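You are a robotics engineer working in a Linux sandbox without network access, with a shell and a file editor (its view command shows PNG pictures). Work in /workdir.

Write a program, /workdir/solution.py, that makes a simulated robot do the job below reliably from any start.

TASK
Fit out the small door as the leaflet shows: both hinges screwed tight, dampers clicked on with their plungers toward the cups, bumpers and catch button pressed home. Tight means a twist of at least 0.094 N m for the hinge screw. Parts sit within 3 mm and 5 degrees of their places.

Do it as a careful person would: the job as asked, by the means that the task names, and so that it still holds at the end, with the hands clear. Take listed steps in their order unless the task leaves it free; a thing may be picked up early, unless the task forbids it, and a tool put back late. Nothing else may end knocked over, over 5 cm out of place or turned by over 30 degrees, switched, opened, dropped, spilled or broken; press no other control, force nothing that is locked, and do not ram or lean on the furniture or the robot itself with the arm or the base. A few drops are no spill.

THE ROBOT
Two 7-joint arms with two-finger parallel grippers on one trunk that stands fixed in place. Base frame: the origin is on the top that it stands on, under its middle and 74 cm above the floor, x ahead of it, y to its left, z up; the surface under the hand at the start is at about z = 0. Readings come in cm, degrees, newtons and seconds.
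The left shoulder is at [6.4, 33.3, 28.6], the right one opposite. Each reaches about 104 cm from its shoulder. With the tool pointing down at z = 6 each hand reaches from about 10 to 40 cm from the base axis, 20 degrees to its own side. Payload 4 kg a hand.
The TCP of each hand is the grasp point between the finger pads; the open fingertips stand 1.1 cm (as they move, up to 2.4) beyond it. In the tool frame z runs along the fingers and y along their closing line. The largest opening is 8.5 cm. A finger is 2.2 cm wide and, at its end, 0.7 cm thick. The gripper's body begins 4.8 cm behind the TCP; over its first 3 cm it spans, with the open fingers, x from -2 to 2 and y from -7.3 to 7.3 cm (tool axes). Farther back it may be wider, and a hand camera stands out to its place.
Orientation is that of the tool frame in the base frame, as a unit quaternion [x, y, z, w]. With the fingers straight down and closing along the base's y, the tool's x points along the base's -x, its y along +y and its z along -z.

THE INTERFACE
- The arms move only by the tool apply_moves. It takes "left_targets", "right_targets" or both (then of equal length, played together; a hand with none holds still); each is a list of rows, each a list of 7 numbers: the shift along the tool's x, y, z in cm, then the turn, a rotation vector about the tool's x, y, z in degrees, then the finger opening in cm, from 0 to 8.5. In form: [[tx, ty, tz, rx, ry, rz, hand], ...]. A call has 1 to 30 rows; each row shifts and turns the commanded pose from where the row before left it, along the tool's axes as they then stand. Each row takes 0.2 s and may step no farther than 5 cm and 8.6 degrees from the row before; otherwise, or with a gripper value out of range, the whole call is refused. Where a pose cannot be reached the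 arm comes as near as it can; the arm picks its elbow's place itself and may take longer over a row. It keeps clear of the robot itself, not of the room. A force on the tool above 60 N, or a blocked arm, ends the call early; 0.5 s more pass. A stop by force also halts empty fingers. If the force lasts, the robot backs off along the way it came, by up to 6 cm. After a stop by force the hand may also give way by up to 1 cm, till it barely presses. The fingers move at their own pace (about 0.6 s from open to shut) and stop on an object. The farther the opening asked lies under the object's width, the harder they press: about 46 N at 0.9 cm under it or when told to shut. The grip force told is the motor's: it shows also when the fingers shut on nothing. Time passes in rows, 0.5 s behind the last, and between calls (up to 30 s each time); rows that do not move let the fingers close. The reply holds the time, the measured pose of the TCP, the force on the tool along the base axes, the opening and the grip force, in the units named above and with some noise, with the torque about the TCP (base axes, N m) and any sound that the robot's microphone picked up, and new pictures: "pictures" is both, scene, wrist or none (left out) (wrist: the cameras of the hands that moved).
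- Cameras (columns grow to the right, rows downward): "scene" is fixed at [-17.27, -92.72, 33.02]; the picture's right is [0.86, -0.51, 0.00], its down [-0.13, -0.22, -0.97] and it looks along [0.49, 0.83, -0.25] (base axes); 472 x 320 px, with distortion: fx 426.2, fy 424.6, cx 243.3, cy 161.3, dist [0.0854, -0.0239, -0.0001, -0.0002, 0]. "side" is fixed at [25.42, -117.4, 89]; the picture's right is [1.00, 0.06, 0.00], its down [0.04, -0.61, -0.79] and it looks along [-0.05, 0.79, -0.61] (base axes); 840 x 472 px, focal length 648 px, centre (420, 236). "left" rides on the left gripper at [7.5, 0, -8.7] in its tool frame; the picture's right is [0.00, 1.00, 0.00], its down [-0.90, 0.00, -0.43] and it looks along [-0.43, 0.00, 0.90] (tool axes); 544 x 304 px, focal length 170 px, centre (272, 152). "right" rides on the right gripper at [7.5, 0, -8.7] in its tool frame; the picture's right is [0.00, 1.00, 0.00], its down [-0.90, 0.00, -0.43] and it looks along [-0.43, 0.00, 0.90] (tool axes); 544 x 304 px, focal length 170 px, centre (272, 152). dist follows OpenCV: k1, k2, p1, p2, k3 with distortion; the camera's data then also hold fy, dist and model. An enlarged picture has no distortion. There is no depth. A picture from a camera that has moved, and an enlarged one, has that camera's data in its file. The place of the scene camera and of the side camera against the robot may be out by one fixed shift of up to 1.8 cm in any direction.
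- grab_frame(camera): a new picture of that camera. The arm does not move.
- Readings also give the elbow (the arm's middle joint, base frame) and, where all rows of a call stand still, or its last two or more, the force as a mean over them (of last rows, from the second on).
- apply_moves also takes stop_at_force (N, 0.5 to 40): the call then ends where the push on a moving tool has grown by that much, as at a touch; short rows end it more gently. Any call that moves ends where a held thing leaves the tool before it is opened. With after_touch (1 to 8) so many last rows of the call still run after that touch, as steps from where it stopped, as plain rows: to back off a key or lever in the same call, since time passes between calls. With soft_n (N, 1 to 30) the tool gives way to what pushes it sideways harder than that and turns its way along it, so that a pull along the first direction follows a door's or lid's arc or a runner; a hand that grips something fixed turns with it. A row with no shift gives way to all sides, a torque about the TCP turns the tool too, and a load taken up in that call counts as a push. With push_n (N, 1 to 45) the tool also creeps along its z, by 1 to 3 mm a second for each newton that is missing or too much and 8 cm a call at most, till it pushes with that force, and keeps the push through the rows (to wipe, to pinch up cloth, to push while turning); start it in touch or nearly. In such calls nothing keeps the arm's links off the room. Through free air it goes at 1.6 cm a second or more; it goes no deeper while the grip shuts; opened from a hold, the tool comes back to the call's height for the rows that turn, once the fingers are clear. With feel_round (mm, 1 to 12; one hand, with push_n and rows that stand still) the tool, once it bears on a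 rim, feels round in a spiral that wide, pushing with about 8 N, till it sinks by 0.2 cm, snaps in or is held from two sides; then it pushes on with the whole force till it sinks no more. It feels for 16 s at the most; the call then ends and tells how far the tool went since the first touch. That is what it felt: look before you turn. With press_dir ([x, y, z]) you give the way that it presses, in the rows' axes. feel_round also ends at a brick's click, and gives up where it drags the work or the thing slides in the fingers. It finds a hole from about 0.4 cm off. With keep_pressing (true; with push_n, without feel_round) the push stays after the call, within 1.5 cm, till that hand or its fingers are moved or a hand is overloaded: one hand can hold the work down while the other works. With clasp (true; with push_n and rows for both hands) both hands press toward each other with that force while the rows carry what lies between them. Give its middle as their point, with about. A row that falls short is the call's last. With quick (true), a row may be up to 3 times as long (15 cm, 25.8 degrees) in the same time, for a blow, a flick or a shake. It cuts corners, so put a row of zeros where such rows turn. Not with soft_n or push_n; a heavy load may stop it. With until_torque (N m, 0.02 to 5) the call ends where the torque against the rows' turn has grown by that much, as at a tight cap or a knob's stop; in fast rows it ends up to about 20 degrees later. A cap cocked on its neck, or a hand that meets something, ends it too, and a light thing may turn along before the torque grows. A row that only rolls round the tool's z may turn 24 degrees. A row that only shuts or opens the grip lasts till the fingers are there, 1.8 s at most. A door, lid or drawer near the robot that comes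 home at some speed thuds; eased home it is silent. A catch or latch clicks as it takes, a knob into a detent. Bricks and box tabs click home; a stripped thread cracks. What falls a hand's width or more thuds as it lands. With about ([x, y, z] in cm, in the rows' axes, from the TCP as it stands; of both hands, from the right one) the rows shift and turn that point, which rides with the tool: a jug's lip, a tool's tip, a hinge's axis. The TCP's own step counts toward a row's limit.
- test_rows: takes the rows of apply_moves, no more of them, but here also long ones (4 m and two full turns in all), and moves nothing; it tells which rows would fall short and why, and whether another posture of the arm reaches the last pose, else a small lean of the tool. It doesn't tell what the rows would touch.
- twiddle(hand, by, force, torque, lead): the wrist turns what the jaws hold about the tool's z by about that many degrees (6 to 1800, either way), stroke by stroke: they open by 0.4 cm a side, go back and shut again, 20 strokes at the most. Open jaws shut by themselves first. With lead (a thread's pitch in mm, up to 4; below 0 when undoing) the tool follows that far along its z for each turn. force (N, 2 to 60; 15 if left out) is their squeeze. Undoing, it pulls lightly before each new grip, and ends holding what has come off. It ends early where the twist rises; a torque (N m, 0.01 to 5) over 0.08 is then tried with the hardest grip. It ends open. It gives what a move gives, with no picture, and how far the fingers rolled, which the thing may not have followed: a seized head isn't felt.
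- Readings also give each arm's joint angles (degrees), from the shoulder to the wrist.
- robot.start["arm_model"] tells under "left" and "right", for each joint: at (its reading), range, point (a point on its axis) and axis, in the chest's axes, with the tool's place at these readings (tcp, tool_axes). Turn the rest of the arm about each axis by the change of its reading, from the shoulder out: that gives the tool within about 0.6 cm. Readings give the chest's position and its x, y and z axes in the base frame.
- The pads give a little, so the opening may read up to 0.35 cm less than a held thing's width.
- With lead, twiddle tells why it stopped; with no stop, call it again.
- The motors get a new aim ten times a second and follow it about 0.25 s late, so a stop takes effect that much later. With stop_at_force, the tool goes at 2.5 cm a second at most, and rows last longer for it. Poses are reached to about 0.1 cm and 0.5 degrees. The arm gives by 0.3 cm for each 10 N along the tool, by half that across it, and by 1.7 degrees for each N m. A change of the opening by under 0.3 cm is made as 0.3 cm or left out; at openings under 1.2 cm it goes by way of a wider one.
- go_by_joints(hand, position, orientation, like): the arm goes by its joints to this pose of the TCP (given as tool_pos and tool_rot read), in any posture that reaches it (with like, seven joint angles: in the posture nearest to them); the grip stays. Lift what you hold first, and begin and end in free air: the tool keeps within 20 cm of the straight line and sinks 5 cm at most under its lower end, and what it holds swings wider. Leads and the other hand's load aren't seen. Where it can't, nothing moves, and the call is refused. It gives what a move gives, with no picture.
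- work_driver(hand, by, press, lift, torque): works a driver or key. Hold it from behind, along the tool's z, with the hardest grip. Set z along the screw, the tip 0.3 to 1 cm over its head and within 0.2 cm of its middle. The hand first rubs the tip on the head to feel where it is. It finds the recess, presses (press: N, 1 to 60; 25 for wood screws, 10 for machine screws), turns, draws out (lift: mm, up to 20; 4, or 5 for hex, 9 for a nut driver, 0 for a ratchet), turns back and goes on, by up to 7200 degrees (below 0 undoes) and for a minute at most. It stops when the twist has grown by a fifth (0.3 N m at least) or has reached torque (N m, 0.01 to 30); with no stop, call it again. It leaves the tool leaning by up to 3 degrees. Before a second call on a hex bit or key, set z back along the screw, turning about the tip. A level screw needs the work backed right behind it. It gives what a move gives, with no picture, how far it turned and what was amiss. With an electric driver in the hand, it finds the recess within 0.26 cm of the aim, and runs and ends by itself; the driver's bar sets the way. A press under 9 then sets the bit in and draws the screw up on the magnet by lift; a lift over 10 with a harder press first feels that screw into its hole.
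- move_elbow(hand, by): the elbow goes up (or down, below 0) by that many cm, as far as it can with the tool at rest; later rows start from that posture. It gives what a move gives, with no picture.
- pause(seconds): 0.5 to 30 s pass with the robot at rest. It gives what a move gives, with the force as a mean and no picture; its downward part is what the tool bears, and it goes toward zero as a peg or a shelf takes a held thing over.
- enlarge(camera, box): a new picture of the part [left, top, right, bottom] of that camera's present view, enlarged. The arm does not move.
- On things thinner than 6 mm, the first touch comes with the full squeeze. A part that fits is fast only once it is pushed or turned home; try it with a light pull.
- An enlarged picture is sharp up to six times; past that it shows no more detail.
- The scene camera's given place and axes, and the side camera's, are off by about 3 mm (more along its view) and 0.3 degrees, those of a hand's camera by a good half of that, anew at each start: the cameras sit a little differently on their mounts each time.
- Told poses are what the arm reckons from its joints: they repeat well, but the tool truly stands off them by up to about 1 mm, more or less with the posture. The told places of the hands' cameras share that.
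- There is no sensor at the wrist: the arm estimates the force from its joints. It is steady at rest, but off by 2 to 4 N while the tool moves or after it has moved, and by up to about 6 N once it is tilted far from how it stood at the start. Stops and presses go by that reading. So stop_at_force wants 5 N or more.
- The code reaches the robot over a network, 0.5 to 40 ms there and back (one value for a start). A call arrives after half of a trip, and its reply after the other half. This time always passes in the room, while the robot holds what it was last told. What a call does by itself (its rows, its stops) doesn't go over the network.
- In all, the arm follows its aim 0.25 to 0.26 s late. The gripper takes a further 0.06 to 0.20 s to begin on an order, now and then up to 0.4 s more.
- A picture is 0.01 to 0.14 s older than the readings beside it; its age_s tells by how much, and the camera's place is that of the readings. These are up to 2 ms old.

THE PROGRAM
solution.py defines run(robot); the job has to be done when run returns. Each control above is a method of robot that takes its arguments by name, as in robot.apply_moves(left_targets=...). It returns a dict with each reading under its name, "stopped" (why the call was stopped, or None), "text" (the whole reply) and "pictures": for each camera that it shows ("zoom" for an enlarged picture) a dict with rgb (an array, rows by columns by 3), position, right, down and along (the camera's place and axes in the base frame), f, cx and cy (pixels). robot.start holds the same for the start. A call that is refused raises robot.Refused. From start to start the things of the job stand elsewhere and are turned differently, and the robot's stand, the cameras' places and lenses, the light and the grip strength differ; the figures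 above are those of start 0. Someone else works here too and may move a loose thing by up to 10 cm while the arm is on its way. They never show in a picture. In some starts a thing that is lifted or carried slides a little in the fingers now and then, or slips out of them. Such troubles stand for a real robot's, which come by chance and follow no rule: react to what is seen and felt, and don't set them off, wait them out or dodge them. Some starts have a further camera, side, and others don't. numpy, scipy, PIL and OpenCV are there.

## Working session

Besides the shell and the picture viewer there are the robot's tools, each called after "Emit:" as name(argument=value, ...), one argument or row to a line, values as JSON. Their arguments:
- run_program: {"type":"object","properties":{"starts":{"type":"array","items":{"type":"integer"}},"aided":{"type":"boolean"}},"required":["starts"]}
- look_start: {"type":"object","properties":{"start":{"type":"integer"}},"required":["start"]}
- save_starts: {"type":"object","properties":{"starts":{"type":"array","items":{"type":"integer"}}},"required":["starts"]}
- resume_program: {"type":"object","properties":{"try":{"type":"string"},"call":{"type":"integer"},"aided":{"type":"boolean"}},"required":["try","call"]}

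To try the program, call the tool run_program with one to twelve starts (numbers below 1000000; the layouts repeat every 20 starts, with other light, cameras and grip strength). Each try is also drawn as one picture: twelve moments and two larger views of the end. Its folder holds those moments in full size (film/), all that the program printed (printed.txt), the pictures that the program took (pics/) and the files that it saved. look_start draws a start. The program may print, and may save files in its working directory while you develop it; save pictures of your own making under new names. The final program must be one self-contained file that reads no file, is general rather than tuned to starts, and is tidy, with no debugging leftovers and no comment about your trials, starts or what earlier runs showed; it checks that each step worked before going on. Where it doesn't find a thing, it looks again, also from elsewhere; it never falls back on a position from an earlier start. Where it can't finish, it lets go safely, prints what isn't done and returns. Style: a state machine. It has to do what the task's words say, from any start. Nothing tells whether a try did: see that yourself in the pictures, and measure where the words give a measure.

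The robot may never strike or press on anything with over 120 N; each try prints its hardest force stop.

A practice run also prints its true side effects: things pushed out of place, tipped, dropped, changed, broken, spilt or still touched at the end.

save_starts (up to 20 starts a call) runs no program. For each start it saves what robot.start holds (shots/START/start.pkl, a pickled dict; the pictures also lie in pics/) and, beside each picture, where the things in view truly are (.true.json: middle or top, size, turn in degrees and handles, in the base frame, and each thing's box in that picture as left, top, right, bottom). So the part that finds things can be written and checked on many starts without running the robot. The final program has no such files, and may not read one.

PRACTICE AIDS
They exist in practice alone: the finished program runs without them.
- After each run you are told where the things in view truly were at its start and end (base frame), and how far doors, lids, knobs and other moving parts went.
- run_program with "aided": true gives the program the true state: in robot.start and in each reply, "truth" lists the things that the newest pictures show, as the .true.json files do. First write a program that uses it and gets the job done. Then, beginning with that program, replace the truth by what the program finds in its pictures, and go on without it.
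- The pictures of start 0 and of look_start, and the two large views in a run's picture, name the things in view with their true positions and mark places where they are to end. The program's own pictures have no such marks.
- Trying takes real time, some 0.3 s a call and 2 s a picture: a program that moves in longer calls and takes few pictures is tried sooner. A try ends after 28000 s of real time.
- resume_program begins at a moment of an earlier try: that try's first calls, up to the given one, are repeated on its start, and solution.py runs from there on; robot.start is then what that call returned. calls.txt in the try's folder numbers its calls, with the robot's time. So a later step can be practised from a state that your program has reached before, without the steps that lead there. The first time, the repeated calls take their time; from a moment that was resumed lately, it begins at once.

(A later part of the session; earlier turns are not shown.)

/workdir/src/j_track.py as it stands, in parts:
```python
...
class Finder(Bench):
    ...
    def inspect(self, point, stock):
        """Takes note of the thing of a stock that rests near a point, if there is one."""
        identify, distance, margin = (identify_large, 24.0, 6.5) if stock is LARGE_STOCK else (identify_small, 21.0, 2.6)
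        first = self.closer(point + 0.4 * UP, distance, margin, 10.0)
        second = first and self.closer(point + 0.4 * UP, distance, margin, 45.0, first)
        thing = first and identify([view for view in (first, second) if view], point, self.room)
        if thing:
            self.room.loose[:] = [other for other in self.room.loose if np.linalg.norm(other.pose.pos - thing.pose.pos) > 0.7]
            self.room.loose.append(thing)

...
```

View /workdir/view/a.png

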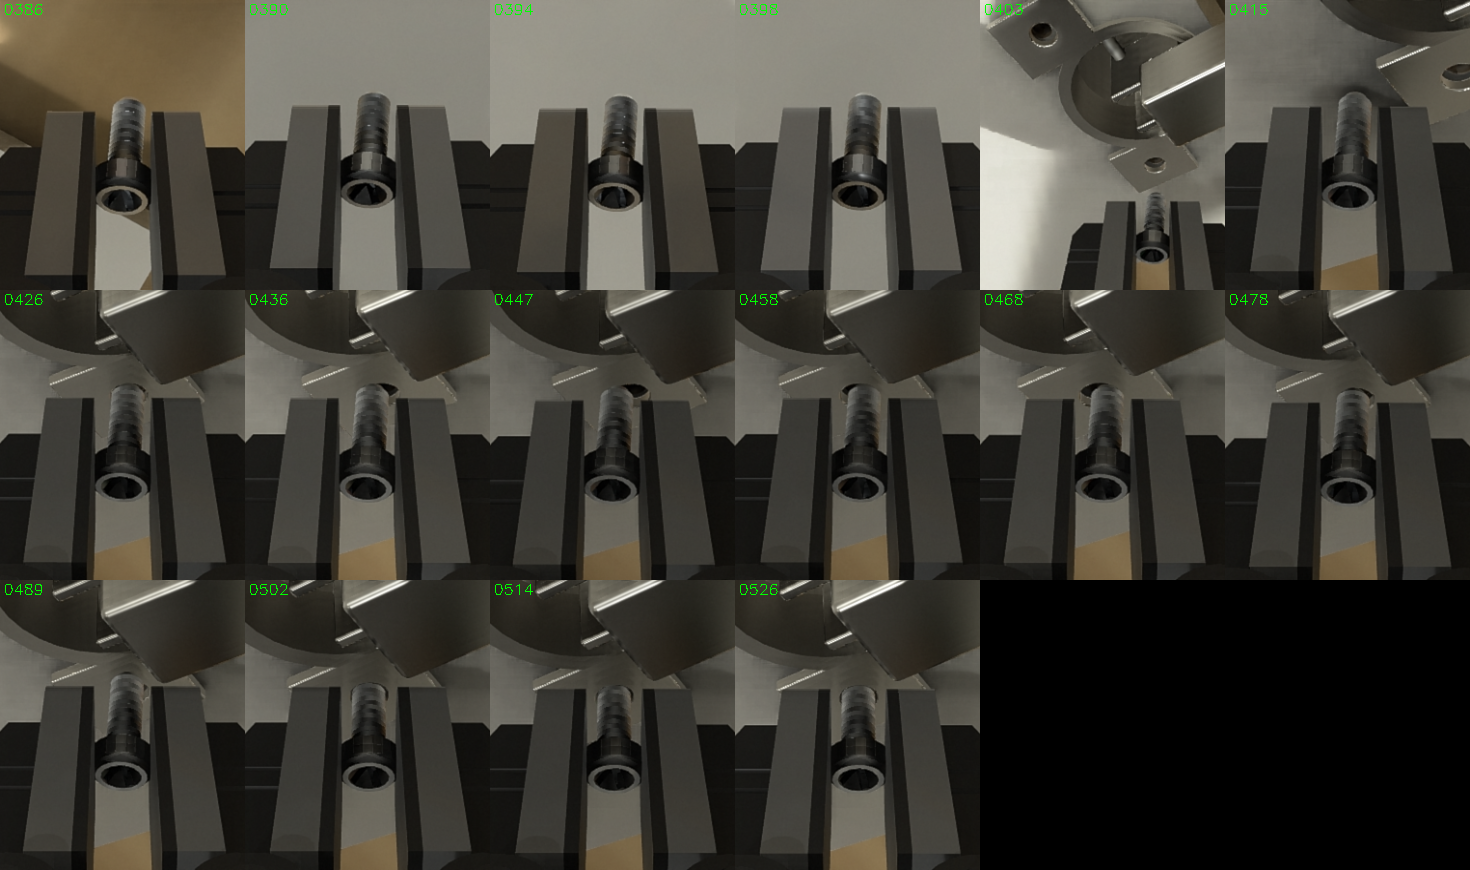

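```bash
cd /workdir; W=200 tools/lg 034_start66 275 900 | grep -v "feel\|= fit_seated\|STATE FIND\|lifted\|= held\|fit_standing" | cut -c1-150 | sed 's/identify_small/id/' | head -90
```

```text
[295 356s] STATE PICK screw 1
[295 356s] > pick (right screw80@[ 18.55 -41.23 0.5 ]y-148.7t80.0 Mw0.9c0.5) lean [ 31. -51. 0.] yaw -149 spare [1.68]
[304 380s] = refit (screw80@[ 18.55 -41.23 0.5 ]y-148.7t80.0 v0304 .) -> 0.76
[312 387s] grip right 0.88 [-0.2 1.1 1. ]
[313 388s] STATE SET_DOWN screw 1
[315 391s] SHORT [ 17.26 -41.99 4.27] -> [ 17.26 -41.99 30. ] [ 30.77 -51.38 0. ] -149.072139809831 [ 45.8 -62.8 165.3 140.7 -20.6 34.1 174.9] 9 right
[316 391s] SHORT [ 17.26 -41.99 4.27] -> [ 17.26 -41.99 30. ] [ 30.77 -51.38 0. ] -149.072139809831 [ 45.8 -62.8 165.3 140.7 -20.6 34.1 174.9] 9 right
[317 391s] SHORT [ 17.26 -41.99 4.27] -> [ 17.26 -41.99 30. ] [ 30.77 -51.38 0. ] -149.072139809831 [ 45.8 -62.8 165.3 140.7 -20.6 34.1 174.9] 9 right
[318 391s] SHORT [ 17.26 -41.99 4.27] -> [ 17.26 -41.99 30. ] [ 30.77 -51.38 0. ] -149.072139809831 [ 45.8 -62.8 165.3 140.7 -20.6 34.1 174.9] 9 right
[319 391s] SHORT [ 17.26 -41.99 4.27] -> [ 17.26 -41.99 30. ] [ 30.77 -51.38 0. ] -149.072139809831 [ 45.8 -62.8 165.3 140.7 -20.6 34.1 174.9] 9 right
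[320 391s] SHORT [ 17.26 -41.99 4.27] -> [ 17.26 -41.99 36. ] [ 30.77 -51.38 0. ] -149.072139809831 [ 45.8 -62.8 165.3 140.7 -20.6 34.1 174.9] 10 righ
[321 391s] SHORT [ 17.26 -41.99 4.27] -> [ 17.26 -41.99 30. ] [ 30.77 -51.38 0. ] -149.072139809831 [ 45.8 -62.8 165.3 140.7 -20.6 34.1 174.9] 9 right
[322 391s] SHORT [ 17.26 -41.99 4.27] -> [ 17.26 -41.99 30. ] [ 30.77 -51.38 0. ] -149.072139809831 [ 45.8 -62.8 165.3 140.7 -20.6 34.1 174.9] 9 right
[323 391s] SHORT [ 17.26 -41.99 4.27] -> [ 17.26 -41.99 30. ] [ 30.77 -51.38 0. ] -149.072139809831 [ 45.8 -62.8 165.3 140.7 -20.6 34.1 174.9] 9 right
[324 391s] SHORT [ 17.26 -41.99 4.27] -> [ 17.26 -41.99 30. ] [ 30.77 -51.38 0. ] -149.072139809831 [ 45.8 -62.8 165.3 140.7 -20.6 34.1 174.9] 9 right
[325 391s] SHORT [ 17.26 -41.99 4.27] -> [ 17.26 -41.99 30. ] [ 30.77 -51.38 0. ] -149.072139809831 [ 45.8 -62.8 165.3 140.7 -20.6 34.1 174.9] 9 right
[326 391s] SHORT [ 17.26 -41.99 4.27] -> [ 17.26 -41.99 30. ] [ 30.77 -51.38 0. ] -149.072139809831 [ 45.8 -62.8 165.3 140.7 -20.6 34.1 174.9] 9 right
[327 391s] SHORT [ 17.26 -41.99 4.27] -> [ 17.26 -41.99 30. ] [ 30.77 -51.38 0. ] -149.072139809831 [ 45.8 -62.8 165.3 140.7 -20.6 34.1 174.9] 9 right
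[328 391s] SHORT [ 17.26 -41.99 4.27] -> [ 17.26 -41.99 30. ] [ 30.77 -51.38 0. ] -149.072139809831 [ 45.8 -62.8 165.3 140.7 -20.6 34.1 174.9] 9 right
[329 391s] SHORT [ 17.26 -41.99 4.27] -> [ 17.26 -41.99 36. ] [ 30.77 -51.38 0. ] -149.072139809831 [ 45.8 -62.8 165.3 140.7 -20.6 34.1 174.9] 10 righ
[330 391s] SHORT [ 17.26 -41.99 4.27] -> [ 17.26 -41.99 30. ] [ 30.77 -51.38 0. ] -149.072139809831 [ 45.8 -62.8 165.3 140.7 -20.6 34.1 174.9] 9 right
[331 391s] SHORT [ 17.26 -41.99 4.27] -> [ 17.26 -41.99 30. ] [ 30.77 -51.38 0. ] -149.072139809831 [ 45.8 -62.8 165.3 140.7 -20.6 34.1 174.9] 9 right
[332 391s] SHORT [ 17.26 -41.99 4.27] -> [ 17.26 -41.99 30. ] [ 30.77 -51.38 0. ] -149.072139809831 [ 45.8 -62.8 165.3 140.7 -20.6 34.1 174.9] 9 right
[332 391s] TROUBLE there is no room to put the screw down
[332 391s] STATE RETREAT screw 1
[334 426s] STATE SET_DOWN screw 1
[347 442s] STATE SEEK screw 1
[359 465s] = id ((v0355 v0359) [32.22 -2.73 1.9 ] .) -> screw80@[32.23 -3.37 2.4 ]y91.5t80.0
[359 465s] STATE PICK screw 1
[359 465s] > pick (right screw80@[32.23 -3.37 2.4 ]y91.5t80.0 Pw0.5c-0.1) lean [ 0. -0. 0.] yaw 91 spare [2.]
[367 481s] = refit (screw80@[32.23 -3.37 2.4 ]y91.5t80.0 v0367 .) -> 0.72
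[378 490s] grip right 0.0 [-0.4 1. 0.8]
[379 492s] TROUBLE the screw did not come between the fingers
[379 492s] STATE SEEK screw 1
[389 505s] = id ((v0385 v0389) [32.33 -2.63 1.9 ] .) -> screw80@[31.24 -4.16 2.4 ]y123.7t80.0
[389 505s] STATE PICK screw 1
[389 505s] > pick (right screw80@[31.24 -4.16 2.4 ]y123.7t80.0 Pw0.5c-0.1) lean [ 0. -0. 0.] yaw 124 spare [2.]
[397 522s] = refit (screw80@[31.24 -4.16 2.4 ]y123.7t80.0 v0397 .) -> 0.75
[408 532s] grip right 0.36 [ 1.2 -0.3 -2.5]
[409 533s] STATE PASS_OVER screw 1
[412 537s] stopped apply_moves stopped in row 5 (right hand): the held thing left the tool; the commanded pose is now the measured one
[412 537s] heard: thud
[412 537s] HELD right [30.36 -2.75 6.34] -> [30.36 -2.75 30. ] at [30.29 -2.8 23.46] [6.54 0.5 ] stopped in row 5 (right hand): the held thing left th
[412 537s] TROUBLE the screw slipped out of the fingers
[412 537s] STATE SEEK screw 1
[422 548s] = id ((v0418 v0422) [30.29 -2.8 1.9 ] .) -> None
[439 568s] = id ((v0435 v0439) [23.42 -7.05 1.9 ] .) -> screw80@[23.83 -6.64 2.4 ]y-145.1t80.0
[439 568s] STATE PICK screw 1
[439 568s] > pick (right screw80@[23.83 -6.64 2.4 ]y-145.1t80.0 Pw0.5c-0.1) lean [ 0. 0. -0.] yaw -145 spare [1.66]
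[445 579s] = refit (screw80@[23.83 -6.64 2.4 ]y-145.1t80.0 v0445 .) -> 0.77
[456 588s] grip right 0.39 [-0.4 1.8 0.2]
[457 589s] STATE PASS_OVER screw 1
[467 604s] = fit_offered (screw80@[23.89 -6.62 2.4 ]y-144.5t80.0 [33.01 -8.05 11.03]y-66.2t65.1 (v0464 v0467) .) -> ([32.96 -8.16 10.97]y-67.2t64.4 0.
[475 610s] grip left 0.88 [ 0.2 -0.1 -2.4]
[480 620s] STATE FIT screw 1
[513 647s] STATE PICK screw 2
[513 647s] > pick (left screw80@[ 17.65 -24.22 0.5 ]y25.6t80.0 Mw0.9c0.5) lean [-4. 9. 0.] yaw -154 spare [0.29]
[518 654s] = refit (screw80@[ 17.65 -24.22 0.5 ]y25.6t80.0 v0518 .) -> 0.92
[526 661s] grip left 0.88 [-0.8 -1.5 0.4]
[527 663s] STATE SET_DOWN screw 2
[540 675s] STATE SEEK screw 2
[548 680s] = id ((v0544 v0548) [34.05 1.72 1.9 ] .) -> screw80@[33.29 1.32 2.4 ]y27.0t80.0
[548 680s] STATE PICK screw 2
[548 680s] > pick (left screw80@[33.29 1.32 2.4 ]y27.0t80.0 Pw0.5c-0.1) lean [ 0. -0. 0.] yaw 27 spare [2.]
[553 691s] = refit (screw80@[33.29 1.32 2.4 ]y27.0t80.0 v0553 .) -> 0.72
[564 700s] grip left 0.39 [0.1 1. 1.7]
[565 701s] STATE PASS_OVER screw 2
[575 714s] = fit_offered (screw80@[33.21 1.32 2.4 ]y26.4t80.0 [32.97 3.96 11.05]y50.3t50.1 (v0572 v0575) .) -> ([32.94 3.96 10.89]y52.0t48.6 0.33)
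[583 721s] grip right 0.88 [ 1.3 -1.7 0.2]
[588 731s] STATE FIT screw 2
[647 775s] STATE PICK screw 3
[647 775s] > pick (left screw80@[ 19. -22.12 0.5 ]y-151.6t80.0 Pw0.5c-0.1) lean [ 0. -0. 0.] yaw -152 spare [0.37]
[655 793s] = refit (screw80@[ 19. -22.12 0.5 ]y-151.6t80.0 v0655 .) -> 1.02
[665 802s] grip left 0.39 [2.1 0.9 2.4]
[666 803s] STATE PASS_OVER screw 3
[680 831s] = fit_offered (screw80@[ 18.89 -22.16 0.5 ]y-151.6t80.0 [32.9 -7.95 10.98]y85.2t35.2 (v0677 v0680) .) -> ([32.97 -8.02 10.92]y86.3t32.5 0.3
[688 838s] grip right 0.91 [ 2.4 1.1 -0.3]
[692 847s] STATE FIT screw 3
[725 871s] STATE PICK screw 4
[725 871s] > pick (right screw80@[ 25.08 -38.63 0.5 ]y-37.6t80.0 Mw0.9c2.1) lean [11. 11. -0.] yaw 135 spare [0.45]
[730 877s] = refit (screw80@[ 25.08 -38.63 0.5 ]y-37.6t80.0 v0730 .) -> 0.82
[741 886s] grip right 0.88 [-1.1 1.8 -0.7]
[742 887s] STATE SET_DOWN screw 4
[744 889s] stopped apply_moves stopped in row 5 (right hand): the held thing left the tool; the commanded pose is now the measured one
[744 889s] HELD right [ 25.65 -39.19 4.63] -> [33.98 0.76 6.03] at [ 25.63 -39.2 23.22] [44.29 0.19] stopped in row 5 (right hand): the held thing lef
[744 889s] TROUBLE the screw slipped out of the fingers
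[744 889s] STATE SEEK screw 4
[752 897s] = id ((v0748 v0752) [ 25.63 -39.2 0. ] .) -> None
[765 908s] = id ((v0761 v0765) [ 30.9 -37.78 0. ] .) -> screw80@[ 30.64 -37.35 0.5 ]y-50.0t80.0
[765 908s] STATE PICK screw 4
```

```bash
cd /workdir; W=200 tools/lg 034_start74 1115 1215 | grep -v "STATE FIND\|lifted" | cut -c1-170; W=200 tools/lg 034_start61 | grep -B4 -A6 TROUBLE | cut -c1-150
```

```text
[1122 1382s] feel left [18.51 6.65 4.8 ] -> 0.52 | (1,10,2;1) (3,2,6;-1) (3,-2,10;1) (1,-4,22;6) (1,-4,-1;1)
[1130 1388s] feel left [18.4 6.61 4.8 ] -> 0.55 | (-1,3,-2;-1) (-1,5,4;0) (0,-2,11;3) (1,-1,25;7) (1,-1,-2;1)
[1138 1393s] feel left [18.37 6.5 4.8 ] -> 0.59 | (-2,-4,5;-1) (-1,6,4;-1) (-2,-2,14;2) (-1,-2,29;5) (-2,-2,-2;-1)
[1146 1399s] feel left [18.46 6.42 4.8 ] -> 0.58 | (-2,1,0;-0) (6,-1,2;-1) (3,-5,13;4) (3,-5,28;6) (3,-3,-2;0)
[1154 1405s] feel left [18.58 6.45 4.8 ] -> 0.57 | (1,5,6;0) (0,-2,6;-1) (0,1,12;3) (0,1,27;6) (0,3,-2;0)
[1162 1410s] feel left [18.67 6.65 4.8 ] -> 0.58 | (2,-0,5;-1) (1,-2,6;-0) (3,-0,13;2) (2,-0,28;5) (-9,2,-2;-0)
[1171 1416s] feel left [18.48 6.75 4.8 ] -> None | (2,2,0;-0) (5,-4,9;2) (-5,-6,4;1) (-5,-2,3;0) (-2,-2,9;2)
[1175 1420s] = fit_standing (. [18.48 6.59 2.33]y0.8t0.0 v1175) -> ([18.49 6.65 2.33]y0.8t0.0 0.49)
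[1175 1420s] STATE PRESS bumper 1
[1176 1421s] grip left 0.0 [ 1.7 -1.4 -0.9]
[1188 1429s] feel left [18.48 6.59 4.97] -> 0.12 | (2,-4,5;-1) (3,2,3;-1) (3,1,13;2) (4,-1,27;4) (5,-1,7;-0)
[1189 1431s] heard: snap
[1189 1431s] push 15.0 [18.53 6.56 4.97] [ 1. -0.7 13.9]
[1190 1433s] push 5.0 [18.52 6.56 4.99] [ 1.5 -0.3 7.4]
[1190 1433s] = press (left (15.00 25.00 35.00 45.00)) -> True
[1191 1435s] STATE PICK bumper 2
[1191 1435s] > pick (left bumper180@[ 32. -28.49 0.42]y180.0t0.0 Pw0.5c0.5) lean [ -0. -10. 0.] yaw 0 spare [0.]
[1196 1445s] = refit (bumper180@[ 32. -28.49 0.42]y180.0t0.0 v1196 .) -> 0.36
[1196 1445s] TROUBLE the bumper is not where it was
[1196 1445s] STATE SEEK bumper 2
[1207 1462s] = identify_small ((v1203 v1207) [ 32.04 -28.59 0. ] .) -> bumper180@[ 31.98 -28.48 0.42]y-180.0t0.0
[1207 1462s] STATE PICK bumper 2
[1207 1462s] > pick (left bumper180@[ 31.98 -28.48 0.42]y-180.0t0.0 Pw0.5c0.5) lean [ 0. -10. 0.] yaw 0 spare [-0.01]
[947 1209s] = press (left (15.00 25.00 35.00 45.00)) -> True
[949 1212s] STATE PICK bumper 1
[949 1212s] > pick (right bumper90@[ 32.83 -24.69 0.6 ]y94.8t90.0 Mw1.7c3.1) lean [ 0. -0. 0.] yaw 180 spare [0.44]
[956 1226s] = refit (bumper90@[ 32.83 -24.69 0.6 ]y94.8t90.0 v0956 .) -> 0.20
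[956 1226s] TROUBLE the bumper is not where it was
[956 1226s] STATE SEEK bumper 1
[964 1231s] = identify_small ((v0960 v0964) [ 32.06 -24.45 0. ] .) -> None
[964 1231s] STATE FIND bumper 1
[977 1244s] = identify_small ((v0973 v0977) [ 36.25 -31.71 0. ] .) -> catch button52@[ 36.22 -31.73 0.91]y81.0t52.0
[985 1252s] = identify_small ((v0981 v0985) [ 39.78 -22.74 0. ] .) -> bumper90@[ 39.86 -22.84 0.6 ]y130.4t90.0
[985 1252s] STATE PICK bumper 1
```

```bash
cd /workdir; wc -l src/*.py; cat tools/mk; cat tools/e18.py; cat src/l_fit.py
```

```text
   149 src/a_core.py
   235 src/b_arm.py
   182 src/c_shapes.py
   169 src/d_eye.py
    96 src/e_door.py
   132 src/f_fit.py
   137 src/g_find.py
   145 src/h_pegs.py
   196 src/h_things.py
   286 src/i_room.py
   110 src/j_survey.py
    82 src/j_track.py
   183 src/k_handle.py
   183 src/l_fit.py
    76 src/l_screw.py
   170 src/m_job.py
  2531 total
#!/bin/sh
cd /workdir; cat src/[a-z]_*.py tools/dbg.py "$@" > solution.py; python3 -m pyflakes solution.py 2>/dev/null | grep -v "imported but\|redefinition" | head; python3 -c "import ast;ast.parse(open('/workdir/solution.py').read())"
def run(robot):
    STOP[0] = lambda job, state: sum(job.failures.values()) >= 8
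    Job(Counted(robot)).run()


# ----------------------------------------------------------------------------- fitting things to the door

class Place:
    """Where a thing goes: a seat on the door or on a fitted hinge, and the marks there that the camera aims by."""

    def __init__(self, name, number, base, seat, marks, peg=None):
        self.name, self.label, self.base, self.seat, self.peg = name, f"{name} {number}", base, seat, peg
        self.marks = np.atleast_2d(marks)


def leaflet_places():
    """The places in the leaflet's order. A small part's seat is where its tip is level with the door's face."""
    hinges = [Place("hinge", k + 1, "door", Pose(HINGE_SEATS[k] + FLANGE * UP, rot_z(-90.0)), SCREW_HOLES[2 * k:2 * k + 2])
              for k in range(2)]
    screws = [Place("screw", 2 * k + j + 1, f"fitted hinge {k + 1}", Pose(hole + (SCREW.tip - FLANGE) * UP), hole, SCREW)
              for k in range(2) for j, hole in enumerate(FLANGE_HOLES)]
    dampers = [Place("damper", k + 1, f"fitted hinge {k + 1}", Pose((4.9, 0.0, 2.87), rot_z(180.0)),
                     np.vstack([FLANGE_HOLES, (7.2, 0.0, ARM_TOP)])) for k in range(2)]
    bumpers = [Place("bumper", k + 1, "door", Pose(hole + BUMPER.tip * UP), hole, BUMPER) for k, hole in enumerate(BUMPER_HOLES)]
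    button = Place(BUTTON.name, 1, "door", Pose(BUTTON_HOLE + BUTTON.tip * UP), BUTTON_HOLE, BUTTON)
    return hinges + screws + dampers + bumpers + [button]


PRESSES = (15.0, 25.0, 35.0, 45.0)
PEG_DEPTH = 0.9           # how far a bumper or button goes into its hole

# Where else to try when a thing does not go in where it was aimed.
PROBES = [np.zeros(3)] + [reach * level(way + 150.0 * reach) for reach in (0.12, 0.22) for way in range(0, 360, 60)]


class Fitter(Handler):
    """Fits what a hand holds to its place."""

    def seats(self, place):
        seat = self.things[place.base].pose @ place.seat
        return [seat.nudged(turned=(0.0, 0.0, yaw)) for yaw in range(0, 360, 20 if place.peg else 360)]

    def bring(self, hand, place, grasp, height):
        """Takes the hand to above a place. Gives the function that tells the tool's pose at the seat."""
        base = self.things[place.base]
        for _, pose in self.seatings(self.use(hand), grasp, self.seats(place), DOOR_TOP)[:8]:
            if hand.travel(pose.raised(height)):
                hand.check_load()
                seat = base.pose.inverse() @ pose @ grasp.tool.inverse()
                return lambda: base.pose @ seat @ grasp.tool
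        raise Stuck(f"the {hand.name} hand can't get to the place of {place.label}")

    def locate(self, place, view):
        """Corrects where the door is by a close view of a place on it; tells whether the view shows that place."""
        base, door = self.things[place.base], self.things["door"].pose
        if base.solid is HINGE:
            pose, score = fit_seated_hinge(view, base.pose, [body for body in self.room.fittings if body is not base])
            if score > CLEAR:
                self.place_door(door.shifted(pose.at(CUP) - base.pose.at(CUP)))
                base.pose = pose
            return score > CLEAR
        marks = door.at(place.marks)
        holes = find_holes(view, DOOR_TOP, marks.mean(0), 4.5)
        ours, theirs = pair_up(marks, holes, 1.0)
        if len(ours) == len(marks):
            change = fit_flat(marks, holes[theirs])
            turned = abs(change.yaw) > 0.8
            self.place_door(change @ door if turned else door.shifted(holes[theirs].mean(0) - marks.mean(0)))
        return len(ours) == len(marks)

    def sight(self, hand, place, seated, heights):
        """Looks at a place past the load, and finds the door anew if the place is not there."""
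        for attempt in range(3):
            marks = self.things[place.base].pose.at(place.marks)
            around = np.vstack([ring(*mark, 0.8, 8)[0] for mark in marks])
            hand.peek(seated(), around, np.array(heights) + 1.5 * attempt)
            base = self.things[place.base]
            shown = [around, hand.goal.at(hand.load.pose.at(hand.held.whole.middles))]
            shown += [base.pose.at(FLANGE_HOLES)] * (base.solid is HINGE)
            view = hand.look(np.vstack(shown), 1.1, 40.0)
            hand.check_load()
            if self.locate(place, view):
                return view
            if attempt == 1:
                self.find_door_again(hand)
        raise Failed(f"the place of {place.label} is not to be seen")

    def gauge(self, hand, views, spread, touch=None):
        """Corrects how the load sits in the hand, and tells by how many degrees that turned it."""
        tool, score = fit_held(hand.held.whole, hand.grasp, views, spread, touch)
        if score < (FAINT if isinstance(hand.held, Part) else CLEAR):
            raise Failed(f"the {hand.held.name} does not sit in the hand as it should")
        turned = np.linalg.norm(to_vector(tool.rot.T @ hand.grasp.tool.rot))
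        hand.grasp.tool = tool
        return turned

    def sink(self, hand, pose, above, beyond, enough, firm=0.26):
        """Lowers the load from above a pose until it stops less than enough short of it, trying round about."""
        for probe in PROBES:
            hand.move(pose.shifted(probe).raised(above))
            short = hand.feel(pose.shifted(probe), beyond, firm=firm)
            hand.check_load()
            if short is None or short < enough:
                return
            hand.move(Pose(np.r_[hand.goal.pos[:2], max(pose.pos[2] + above, hand.goal.pos[2] + 0.2)], pose.rot))
        raise Failed(f"the {hand.held.name} does not go in")

    def note(self, place, solid, height=0.0):
        """Takes note of a thing at its place."""
        body = self.things[f"fitted {place.label}"] = Body(solid, self.seats(place)[0].raised(height))
        return body

    def missed(self, place, how):
        """Takes note that a thing is not at its place after all, and gives the trouble to raise."""
        body = self.things.pop(f"fitted {place.label}")
        return Lost(Loose(place.name, body.solid, body.pose, DOOR_TOP), body.pose.at(body.solid.middles[0]), how)

    def fit_hinge(self, hand, place):
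        seated = self.bring(hand, place, hand.grasp, 4.0)
        views = [hand.look(hand.goal.at(hand.load.pose.at(HINGE.corners)), 0.5, 35.0)]
        views.append(self.sight(hand, place, seated, (2.5, 4.0, 6.0)))
        self.gauge(hand, views, (0.7, 0.1, 0.4, 1.0, 8.0, 1.0))
        hand.go(seated().raised(2.6))
        self.sink(hand, seated(), 1.6, 0.3, 0.25, 0.45)
        self.let_go(hand)
        hinge = self.note(place, HINGE)
        view = hand.look(hinge.pose.at(HINGE.corners), 0.5, 35.0)
        pose, score = fit_seated_hinge(view, hinge.pose, [])
        if score < CLEAR or np.linalg.norm(pose.pos - hinge.pose.pos) > 0.4 or abs(wrap(pose.yaw - hinge.pose.yaw)) > 3.0:
            raise self.missed(place, "does not sit in its cup")
        hinge.pose = pose

    def fit_damper(self, hand, place):
        seated = self.bring(hand, place, hand.grasp, 3.0)
        views = [hand.look(hand.goal.at(hand.load.pose.at(DAMPER.corners)), 0.5)]
        views.append(self.sight(hand, place, seated, (1.5, 3.0, 5.0)))
        self.gauge(hand, views, (0.6, 0.1, 0.3, 1.0, 8.0, 1.0))
        hand.go(seated().raised(2.0))
        self.sink(hand, seated(), 1.1, 0.0, 0.5, 0.5)
        if not hand.press(PRESSES):
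            raise Failed("the damper does not click on")
        self.note(place, DAMPER)
        self.let_go(hand)

    def fit_peg(self, hand, place):
        """Sets a small part in its hole. A tap on the door's face beside it tells where its tip is."""
        part, door = hand.held, self.things["door"]
        seated = self.bring(hand, place, hand.grasp, 2.0)
        views = [self.sight(hand, place, seated, (1.3, 2.2, 3.5))]
        inward = -np.sign(door.pose.local(seated().pos)[1]) * door.pose.rot[:, 1]
        for _ in range(3):
            tap = seated().shifted(1.9 * inward)
            hand.go(tap.raised(1.4))
            hand.move(tap.raised(0.7), 0.35)
            if hand.feel(tap, 0.8) is None:
                raise Failed(f"the {part.name} does not stand out of the fingers")
            touch = hand.touch
            views.append(hand.look(hand.goal.at(hand.load.pose.pos), 2.0))
            hand.move(hand.goal.raised(0.9))
            if self.gauge(hand, views[-2:], (0.5, 0.08, 0.01, 3.0, 14.0, 0.1), touch) < 4.0:
                break
        if part.peg is SCREW:
            self.sink(hand, seated(), 0.75, 0.2, 0.15)
        else:
            self.sink(hand, seated().raised(-0.6), 1.05, 0.0, 0.3)
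        self.let_go(hand)
        body = self.note(place, part.peg.solid, 0.0 if part.peg is SCREW else -0.75)
        view = hand.look(body.pose.pos, 2.2)
        if fit_standing(part.peg, body.pose, view)[1] < FAINT:
            raise self.missed(place, "does not stand in its hole")

    def press_home(self, place):
        """Presses a bumper or button home with the shut fingertips."""
        tips = Grasp(aim(0.0), (0.0, 0.0, place.peg.top - PEG_DEPTH + 0.6), 0.0, 0.0, 0.0, 0.0)
        hand = min(self.hands, key=lambda hand: (self.seatings(hand, tips, self.seats(place), DOOR_TOP) or [(99.0,)])[0][0])
        hand.grip(0.0)
        home = self.bring(hand, place, tips, 1.5)().raised(-0.6)
        hand.move(home.raised(1.0))
        if hand.feel(home, 0.3) is None:
            hand.move(home.raised(2.5))
            raise self.missed(place, "is not in its hole")
        snapped = hand.press(PRESSES)
        proud = hand.pose.pos[2] - home.pos[2]
        hand.move(hand.goal.raised(2.5))
        if not snapped and proud > 0.1:
            raise Failed(f"{place.label} does not go home")
```

```bash
cd /workdir; cat src/m_job.py src/l_screw.py
```

```text
# ----------------------------------------------------------------------------- the state machine

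class State(Enum):
    SURVEY = auto()
    RETREAT = auto()
    CHOOSE = auto()
    FIND = auto()
    SEEK = auto()
    PICK = auto()
    SET_DOWN = auto()
    PASS_OVER = auto()
    FIT = auto()
    PRESS = auto()
    TAKE_DRIVER = auto()
    DRIVE = auto()
    RETURN_DRIVER = auto()
    FINISH = auto()
    END = auto()


class Job(Screwer):
    """Each state does one step, checks it, and tells the next state; a step that fails leads to recover."""

    PATIENCE = 10           # failures for one place

    def __init__(self, robot):
        super().__init__(robot)
        places = leaflet_places()
        self.steps = [(State.FIT, place) for place in places[:6]] + [(State.DRIVE, place) for place in places[2:6]]
        self.steps += [(State.FIT, place) for place in places[6:8]]
        self.steps += [(kind, place) for place in places[8:] for kind in (State.FIT, State.PRESS)]
        self.fast = set()
        self.place = None
        self.failures = Counter()
        self.missing = []       # the things that have to be seen anew, each with a point near it
        self.searches = []      # the stocks that are to be completed, each with a point to begin at

    @property
    def holder(self):
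        return next((hand for hand in self.hands if hand.held), None)

    def open_steps(self):
        return [(kind, place) for kind, place in self.steps
                if not (f"fitted {place.label}" in self.things if kind is State.FIT else place.label in self.fast)]

    def on_survey(self):
        self.survey()
        self.searches = [(SMALL_STOCK, self.things["screw board"].pose.pos), (LARGE_STOCK, self.things["hinge board"].pose.pos)]
        return State.CHOOSE

    def on_retreat(self):
        for hand in sorted(self.hands, key=lambda hand: -hand.goal.pos[2]):
            hand.park()
        return State.CHOOSE

    def on_choose(self):
        kind, self.place = (self.open_steps() or [(State.FINISH, None)])[0]
        held = self.holder and self.holder.held
        if self.failures[self.place] > self.PATIENCE:
            return State.RETURN_DRIVER if isinstance(held, Driver) else State.SET_DOWN if held else State.FINISH
        if isinstance(held, Driver):
            return State.DRIVE if kind is State.DRIVE else State.RETURN_DRIVER
        if held:
            return {FIT: State.FIT, PASS: State.PASS_OVER, MOVE: State.SET_DOWN}[self.holder.grasp.use]
        if self.missing:
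            return State.SEEK
        if self.searches:
            return State.FIND
        if kind is not State.FIT:
            return State.TAKE_DRIVER if kind is State.DRIVE else kind
        return State.PICK if self.known(self.place.name) else State.FIND

    def on_find(self):
        stock, board = (SMALL_STOCK, "screw board") if self.place.peg else (LARGE_STOCK, "hinge board")
        self.find(*self.searches.pop() if self.searches else (stock, self.things[board].pose.pos))
        return State.CHOOSE

    def on_seek(self):
        thing, near = self.missing.pop()
        stock = LARGE_STOCK if thing.name in LARGE_STOCK else SMALL_STOCK
        self.searches.append((stock, near))
        self.inspect(self.under(near), stock)
        return State.CHOOSE

    def on_pick(self):
        seats = self.seats(self.place)
        ways = [(*way, thing) for thing in self.known(self.place.name) for way in islice(self.ways_to_take(thing, seats), 1)]
        if not ways:
            thing = self.known(self.place.name)[0]
            raise Lost(thing, thing.middle, "can't be grasped where it seems to be")
        _, hand, grasp, thing = min(ways, key=lambda way: way[0])
        self.pick(hand, thing, grasp)
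        return State.CHOOSE

    def on_set_down(self):
        thing = self.set_down(self.holder, self.seats(self.place))
        self.missing.append((thing, thing.middle))
        return State.CHOOSE

    def on_pass_over(self):
        self.pass_over(self.holder, self.seats(self.place))
        return State.CHOOSE

    def on_fit(self):
        {"hinge": self.fit_hinge, "damper": self.fit_damper}.get(self.place.name, self.fit_peg)(self.holder, self.place)
        return State.CHOOSE

    def on_press(self):
        self.press_home(self.place)
        self.fast.add(self.place.label)
        return State.CHOOSE

    def on_take_driver(self):
        self.take_driver()
        return State.CHOOSE

    def on_drive(self):
        self.drive(self.place)
        self.fast.add(self.place.label)
        return State.CHOOSE

    def on_return_driver(self):
        self.return_driver()
        return State.CHOOSE

    def on_finish(self):
        for hand in self.hands:
            hand.park()
        return State.END

    def recover(self, state, trouble):
        """The state to go on from after a failure."""
        self.failures[self.place] += 1
        if self.failures[self.place] > self.PATIENCE + 3:
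            return State.END
        for hand in self.hands:
            try:
                hand.check_load()
            except Lost as loss:
                trouble = loss
        if isinstance(trouble, Lost):
            self.room.forget(trouble.thing)
            if not isinstance(trouble.thing, Driver):
                self.missing.append((trouble.thing, trouble.near))
        elif self.holder and not isinstance(self.holder.held, Driver):
            self.holder.grasp.failures += 1
            if self.holder.grasp.failures > 1:
                self.holder.grasp.use = MOVE
        if state is State.SURVEY:
            return state if self.failures[self.place] < 4 else State.END
        return State.RETREAT if isinstance(trouble, Stuck) and state is not State.RETREAT else State.CHOOSE

    def step(self, state):
        try:
            return getattr(self, f"on_{state.name.lower()}")()
        except (Failed, self.robot.Refused) as trouble:
            print(f"{state.name.lower().replace('_', ' ')}: {trouble}")
            return self.recover(state, trouble)

    def run(self, state=State.SURVEY):
        while state is not State.END:
            state = self.step(state)
        left = [place.label for _, place in self.open_steps()]
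        print("Not done: " + ", ".join(dict.fromkeys(left)) if left else "The door is fitted out.")


def run(robot):
    Job(robot).run()


# ----------------------------------------------------------------------------- driving the screws

RECESS = 0.35             # how deep the bit sits in a screw's head
THREAD = 1.05             # how far a screw goes in from where it stands


class Screwer(Fitter):
    """Works the electric screwdriver, with the right hand."""

    def __init__(self, robot):
        super().__init__(robot)
        self.begun = set()

    def take_driver(self):
        if "driver" not in self.things:
            self.find_drivers()
        driver = self.things["driver"]
        grasps = [grasp for _, hand, grasp in self.rated(driver, driver.grasps()) if hand is self.right]
        if not grasps:
            raise Lost(driver, driver.pose.pos, "can't be grasped where it seems to be")
        self.pick(self.right, driver, grasps[0])

    def gauge_driver(self):
        """Corrects how the screwdriver sits in the hand by where its tip is seen."""
        hand, hold = self.right, self.right.load.pose
        pivot, guess = hold.at(hand.grasp.point), hold.at((0.0, 0.0, -DRIVER_LENGTH))
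        tip = find_bit(hand.look(hand.goal.at(guess - (0.8, 0.0, 0.0)), 2.6), guess)
        if tip is None:
            raise Failed("the screwdriver's tip is not to be seen")
        rot = from_vector(swing(guess - pivot, tip - pivot))
        hand.grasp.tool = Pose(pivot + rot @ (hold.pos - pivot), rot @ hold.rot).inverse()

    def drive(self, place):
        """Drives a screw that stands in its hole until the twist rises with its head down on the flange."""
        hand, screw = self.right, self.things[f"fitted {place.label}"]
        over = copy(place)
        over.seat = place.seat.raised(SCREW.top + DRIVER_LENGTH)
        seated = self.bring(hand, over, hand.grasp, 2.5)
        hand.go(seated().raised(1.0).shifted(5.5 * self.things["door"].pose.rot[:, 1]))
        self.gauge_driver()
        view = self.sight(hand, over, seated, (1.5, 3.0))
        seat = self.seats(place)[0]
        depths = (0.0, 0.35, 0.7, THREAD) if place in self.begun else (0.0,)
        heads = [fit_standing(SCREW, seat.raised(-depth), view) for depth in depths]
        head, score = max(heads, key=lambda head: head[1] - np.linalg.norm((head[0].pos - seat.pos)[:2]))
        pose = seated().shifted((head.pos - seat.pos) * (score > FAINT))
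        hand.go(pose.raised(1.6))
        if score <= FAINT:
            felt = hand.feel(pose, RECESS + 0.3 + depths[-1])
            hand.move(pose.raised(1.6))
            if felt is None:
                raise self.missed(place, "is neither seen nor felt in its hole")
            pose = pose.raised(min(0.0, felt + RECESS))
        hand.feel(pose.raised(0.6), 0.0, step=0.2)
        self.begun.add(place)
        reply = hand.take(self.robot.work_driver(hand=hand.name, by=3600, press=15, lift=4, torque=0.3))
        sunk = seated().pos[2] - hand.pose.pos[2] - RECESS
        hand.play([hand.goal @ Pose(np.zeros(3), rot_z(-1.0 * k)) for k in (1, 2, 3)])
        hand.line(hand.goal.backed(1.2), 0.3)
        hand.line(hand.goal.raised(2.0), 1.0)
        if "twist has grown" not in str(reply["stopped"]) or sunk < THREAD - 0.3:
            raise Failed(f"{place.label} is not tight")
        screw.pose = seat.raised(-THREAD)

    def return_driver(self):
        hand = self.right
        stand = hand.held.pose
        pose = stand @ hand.grasp.tool
        self.use(hand).go(pose.raised(9.0))
        self.sink(hand, pose.raised(5.5), 1.6, 0.0, 0.3)
        hand.line(pose.raised(0.5), 0.6, stop_at_force=12.0)
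        hand.feel(pose, 0.5)
        self.let_go(hand)
        self.things["driver"] = Driver(stand)
```

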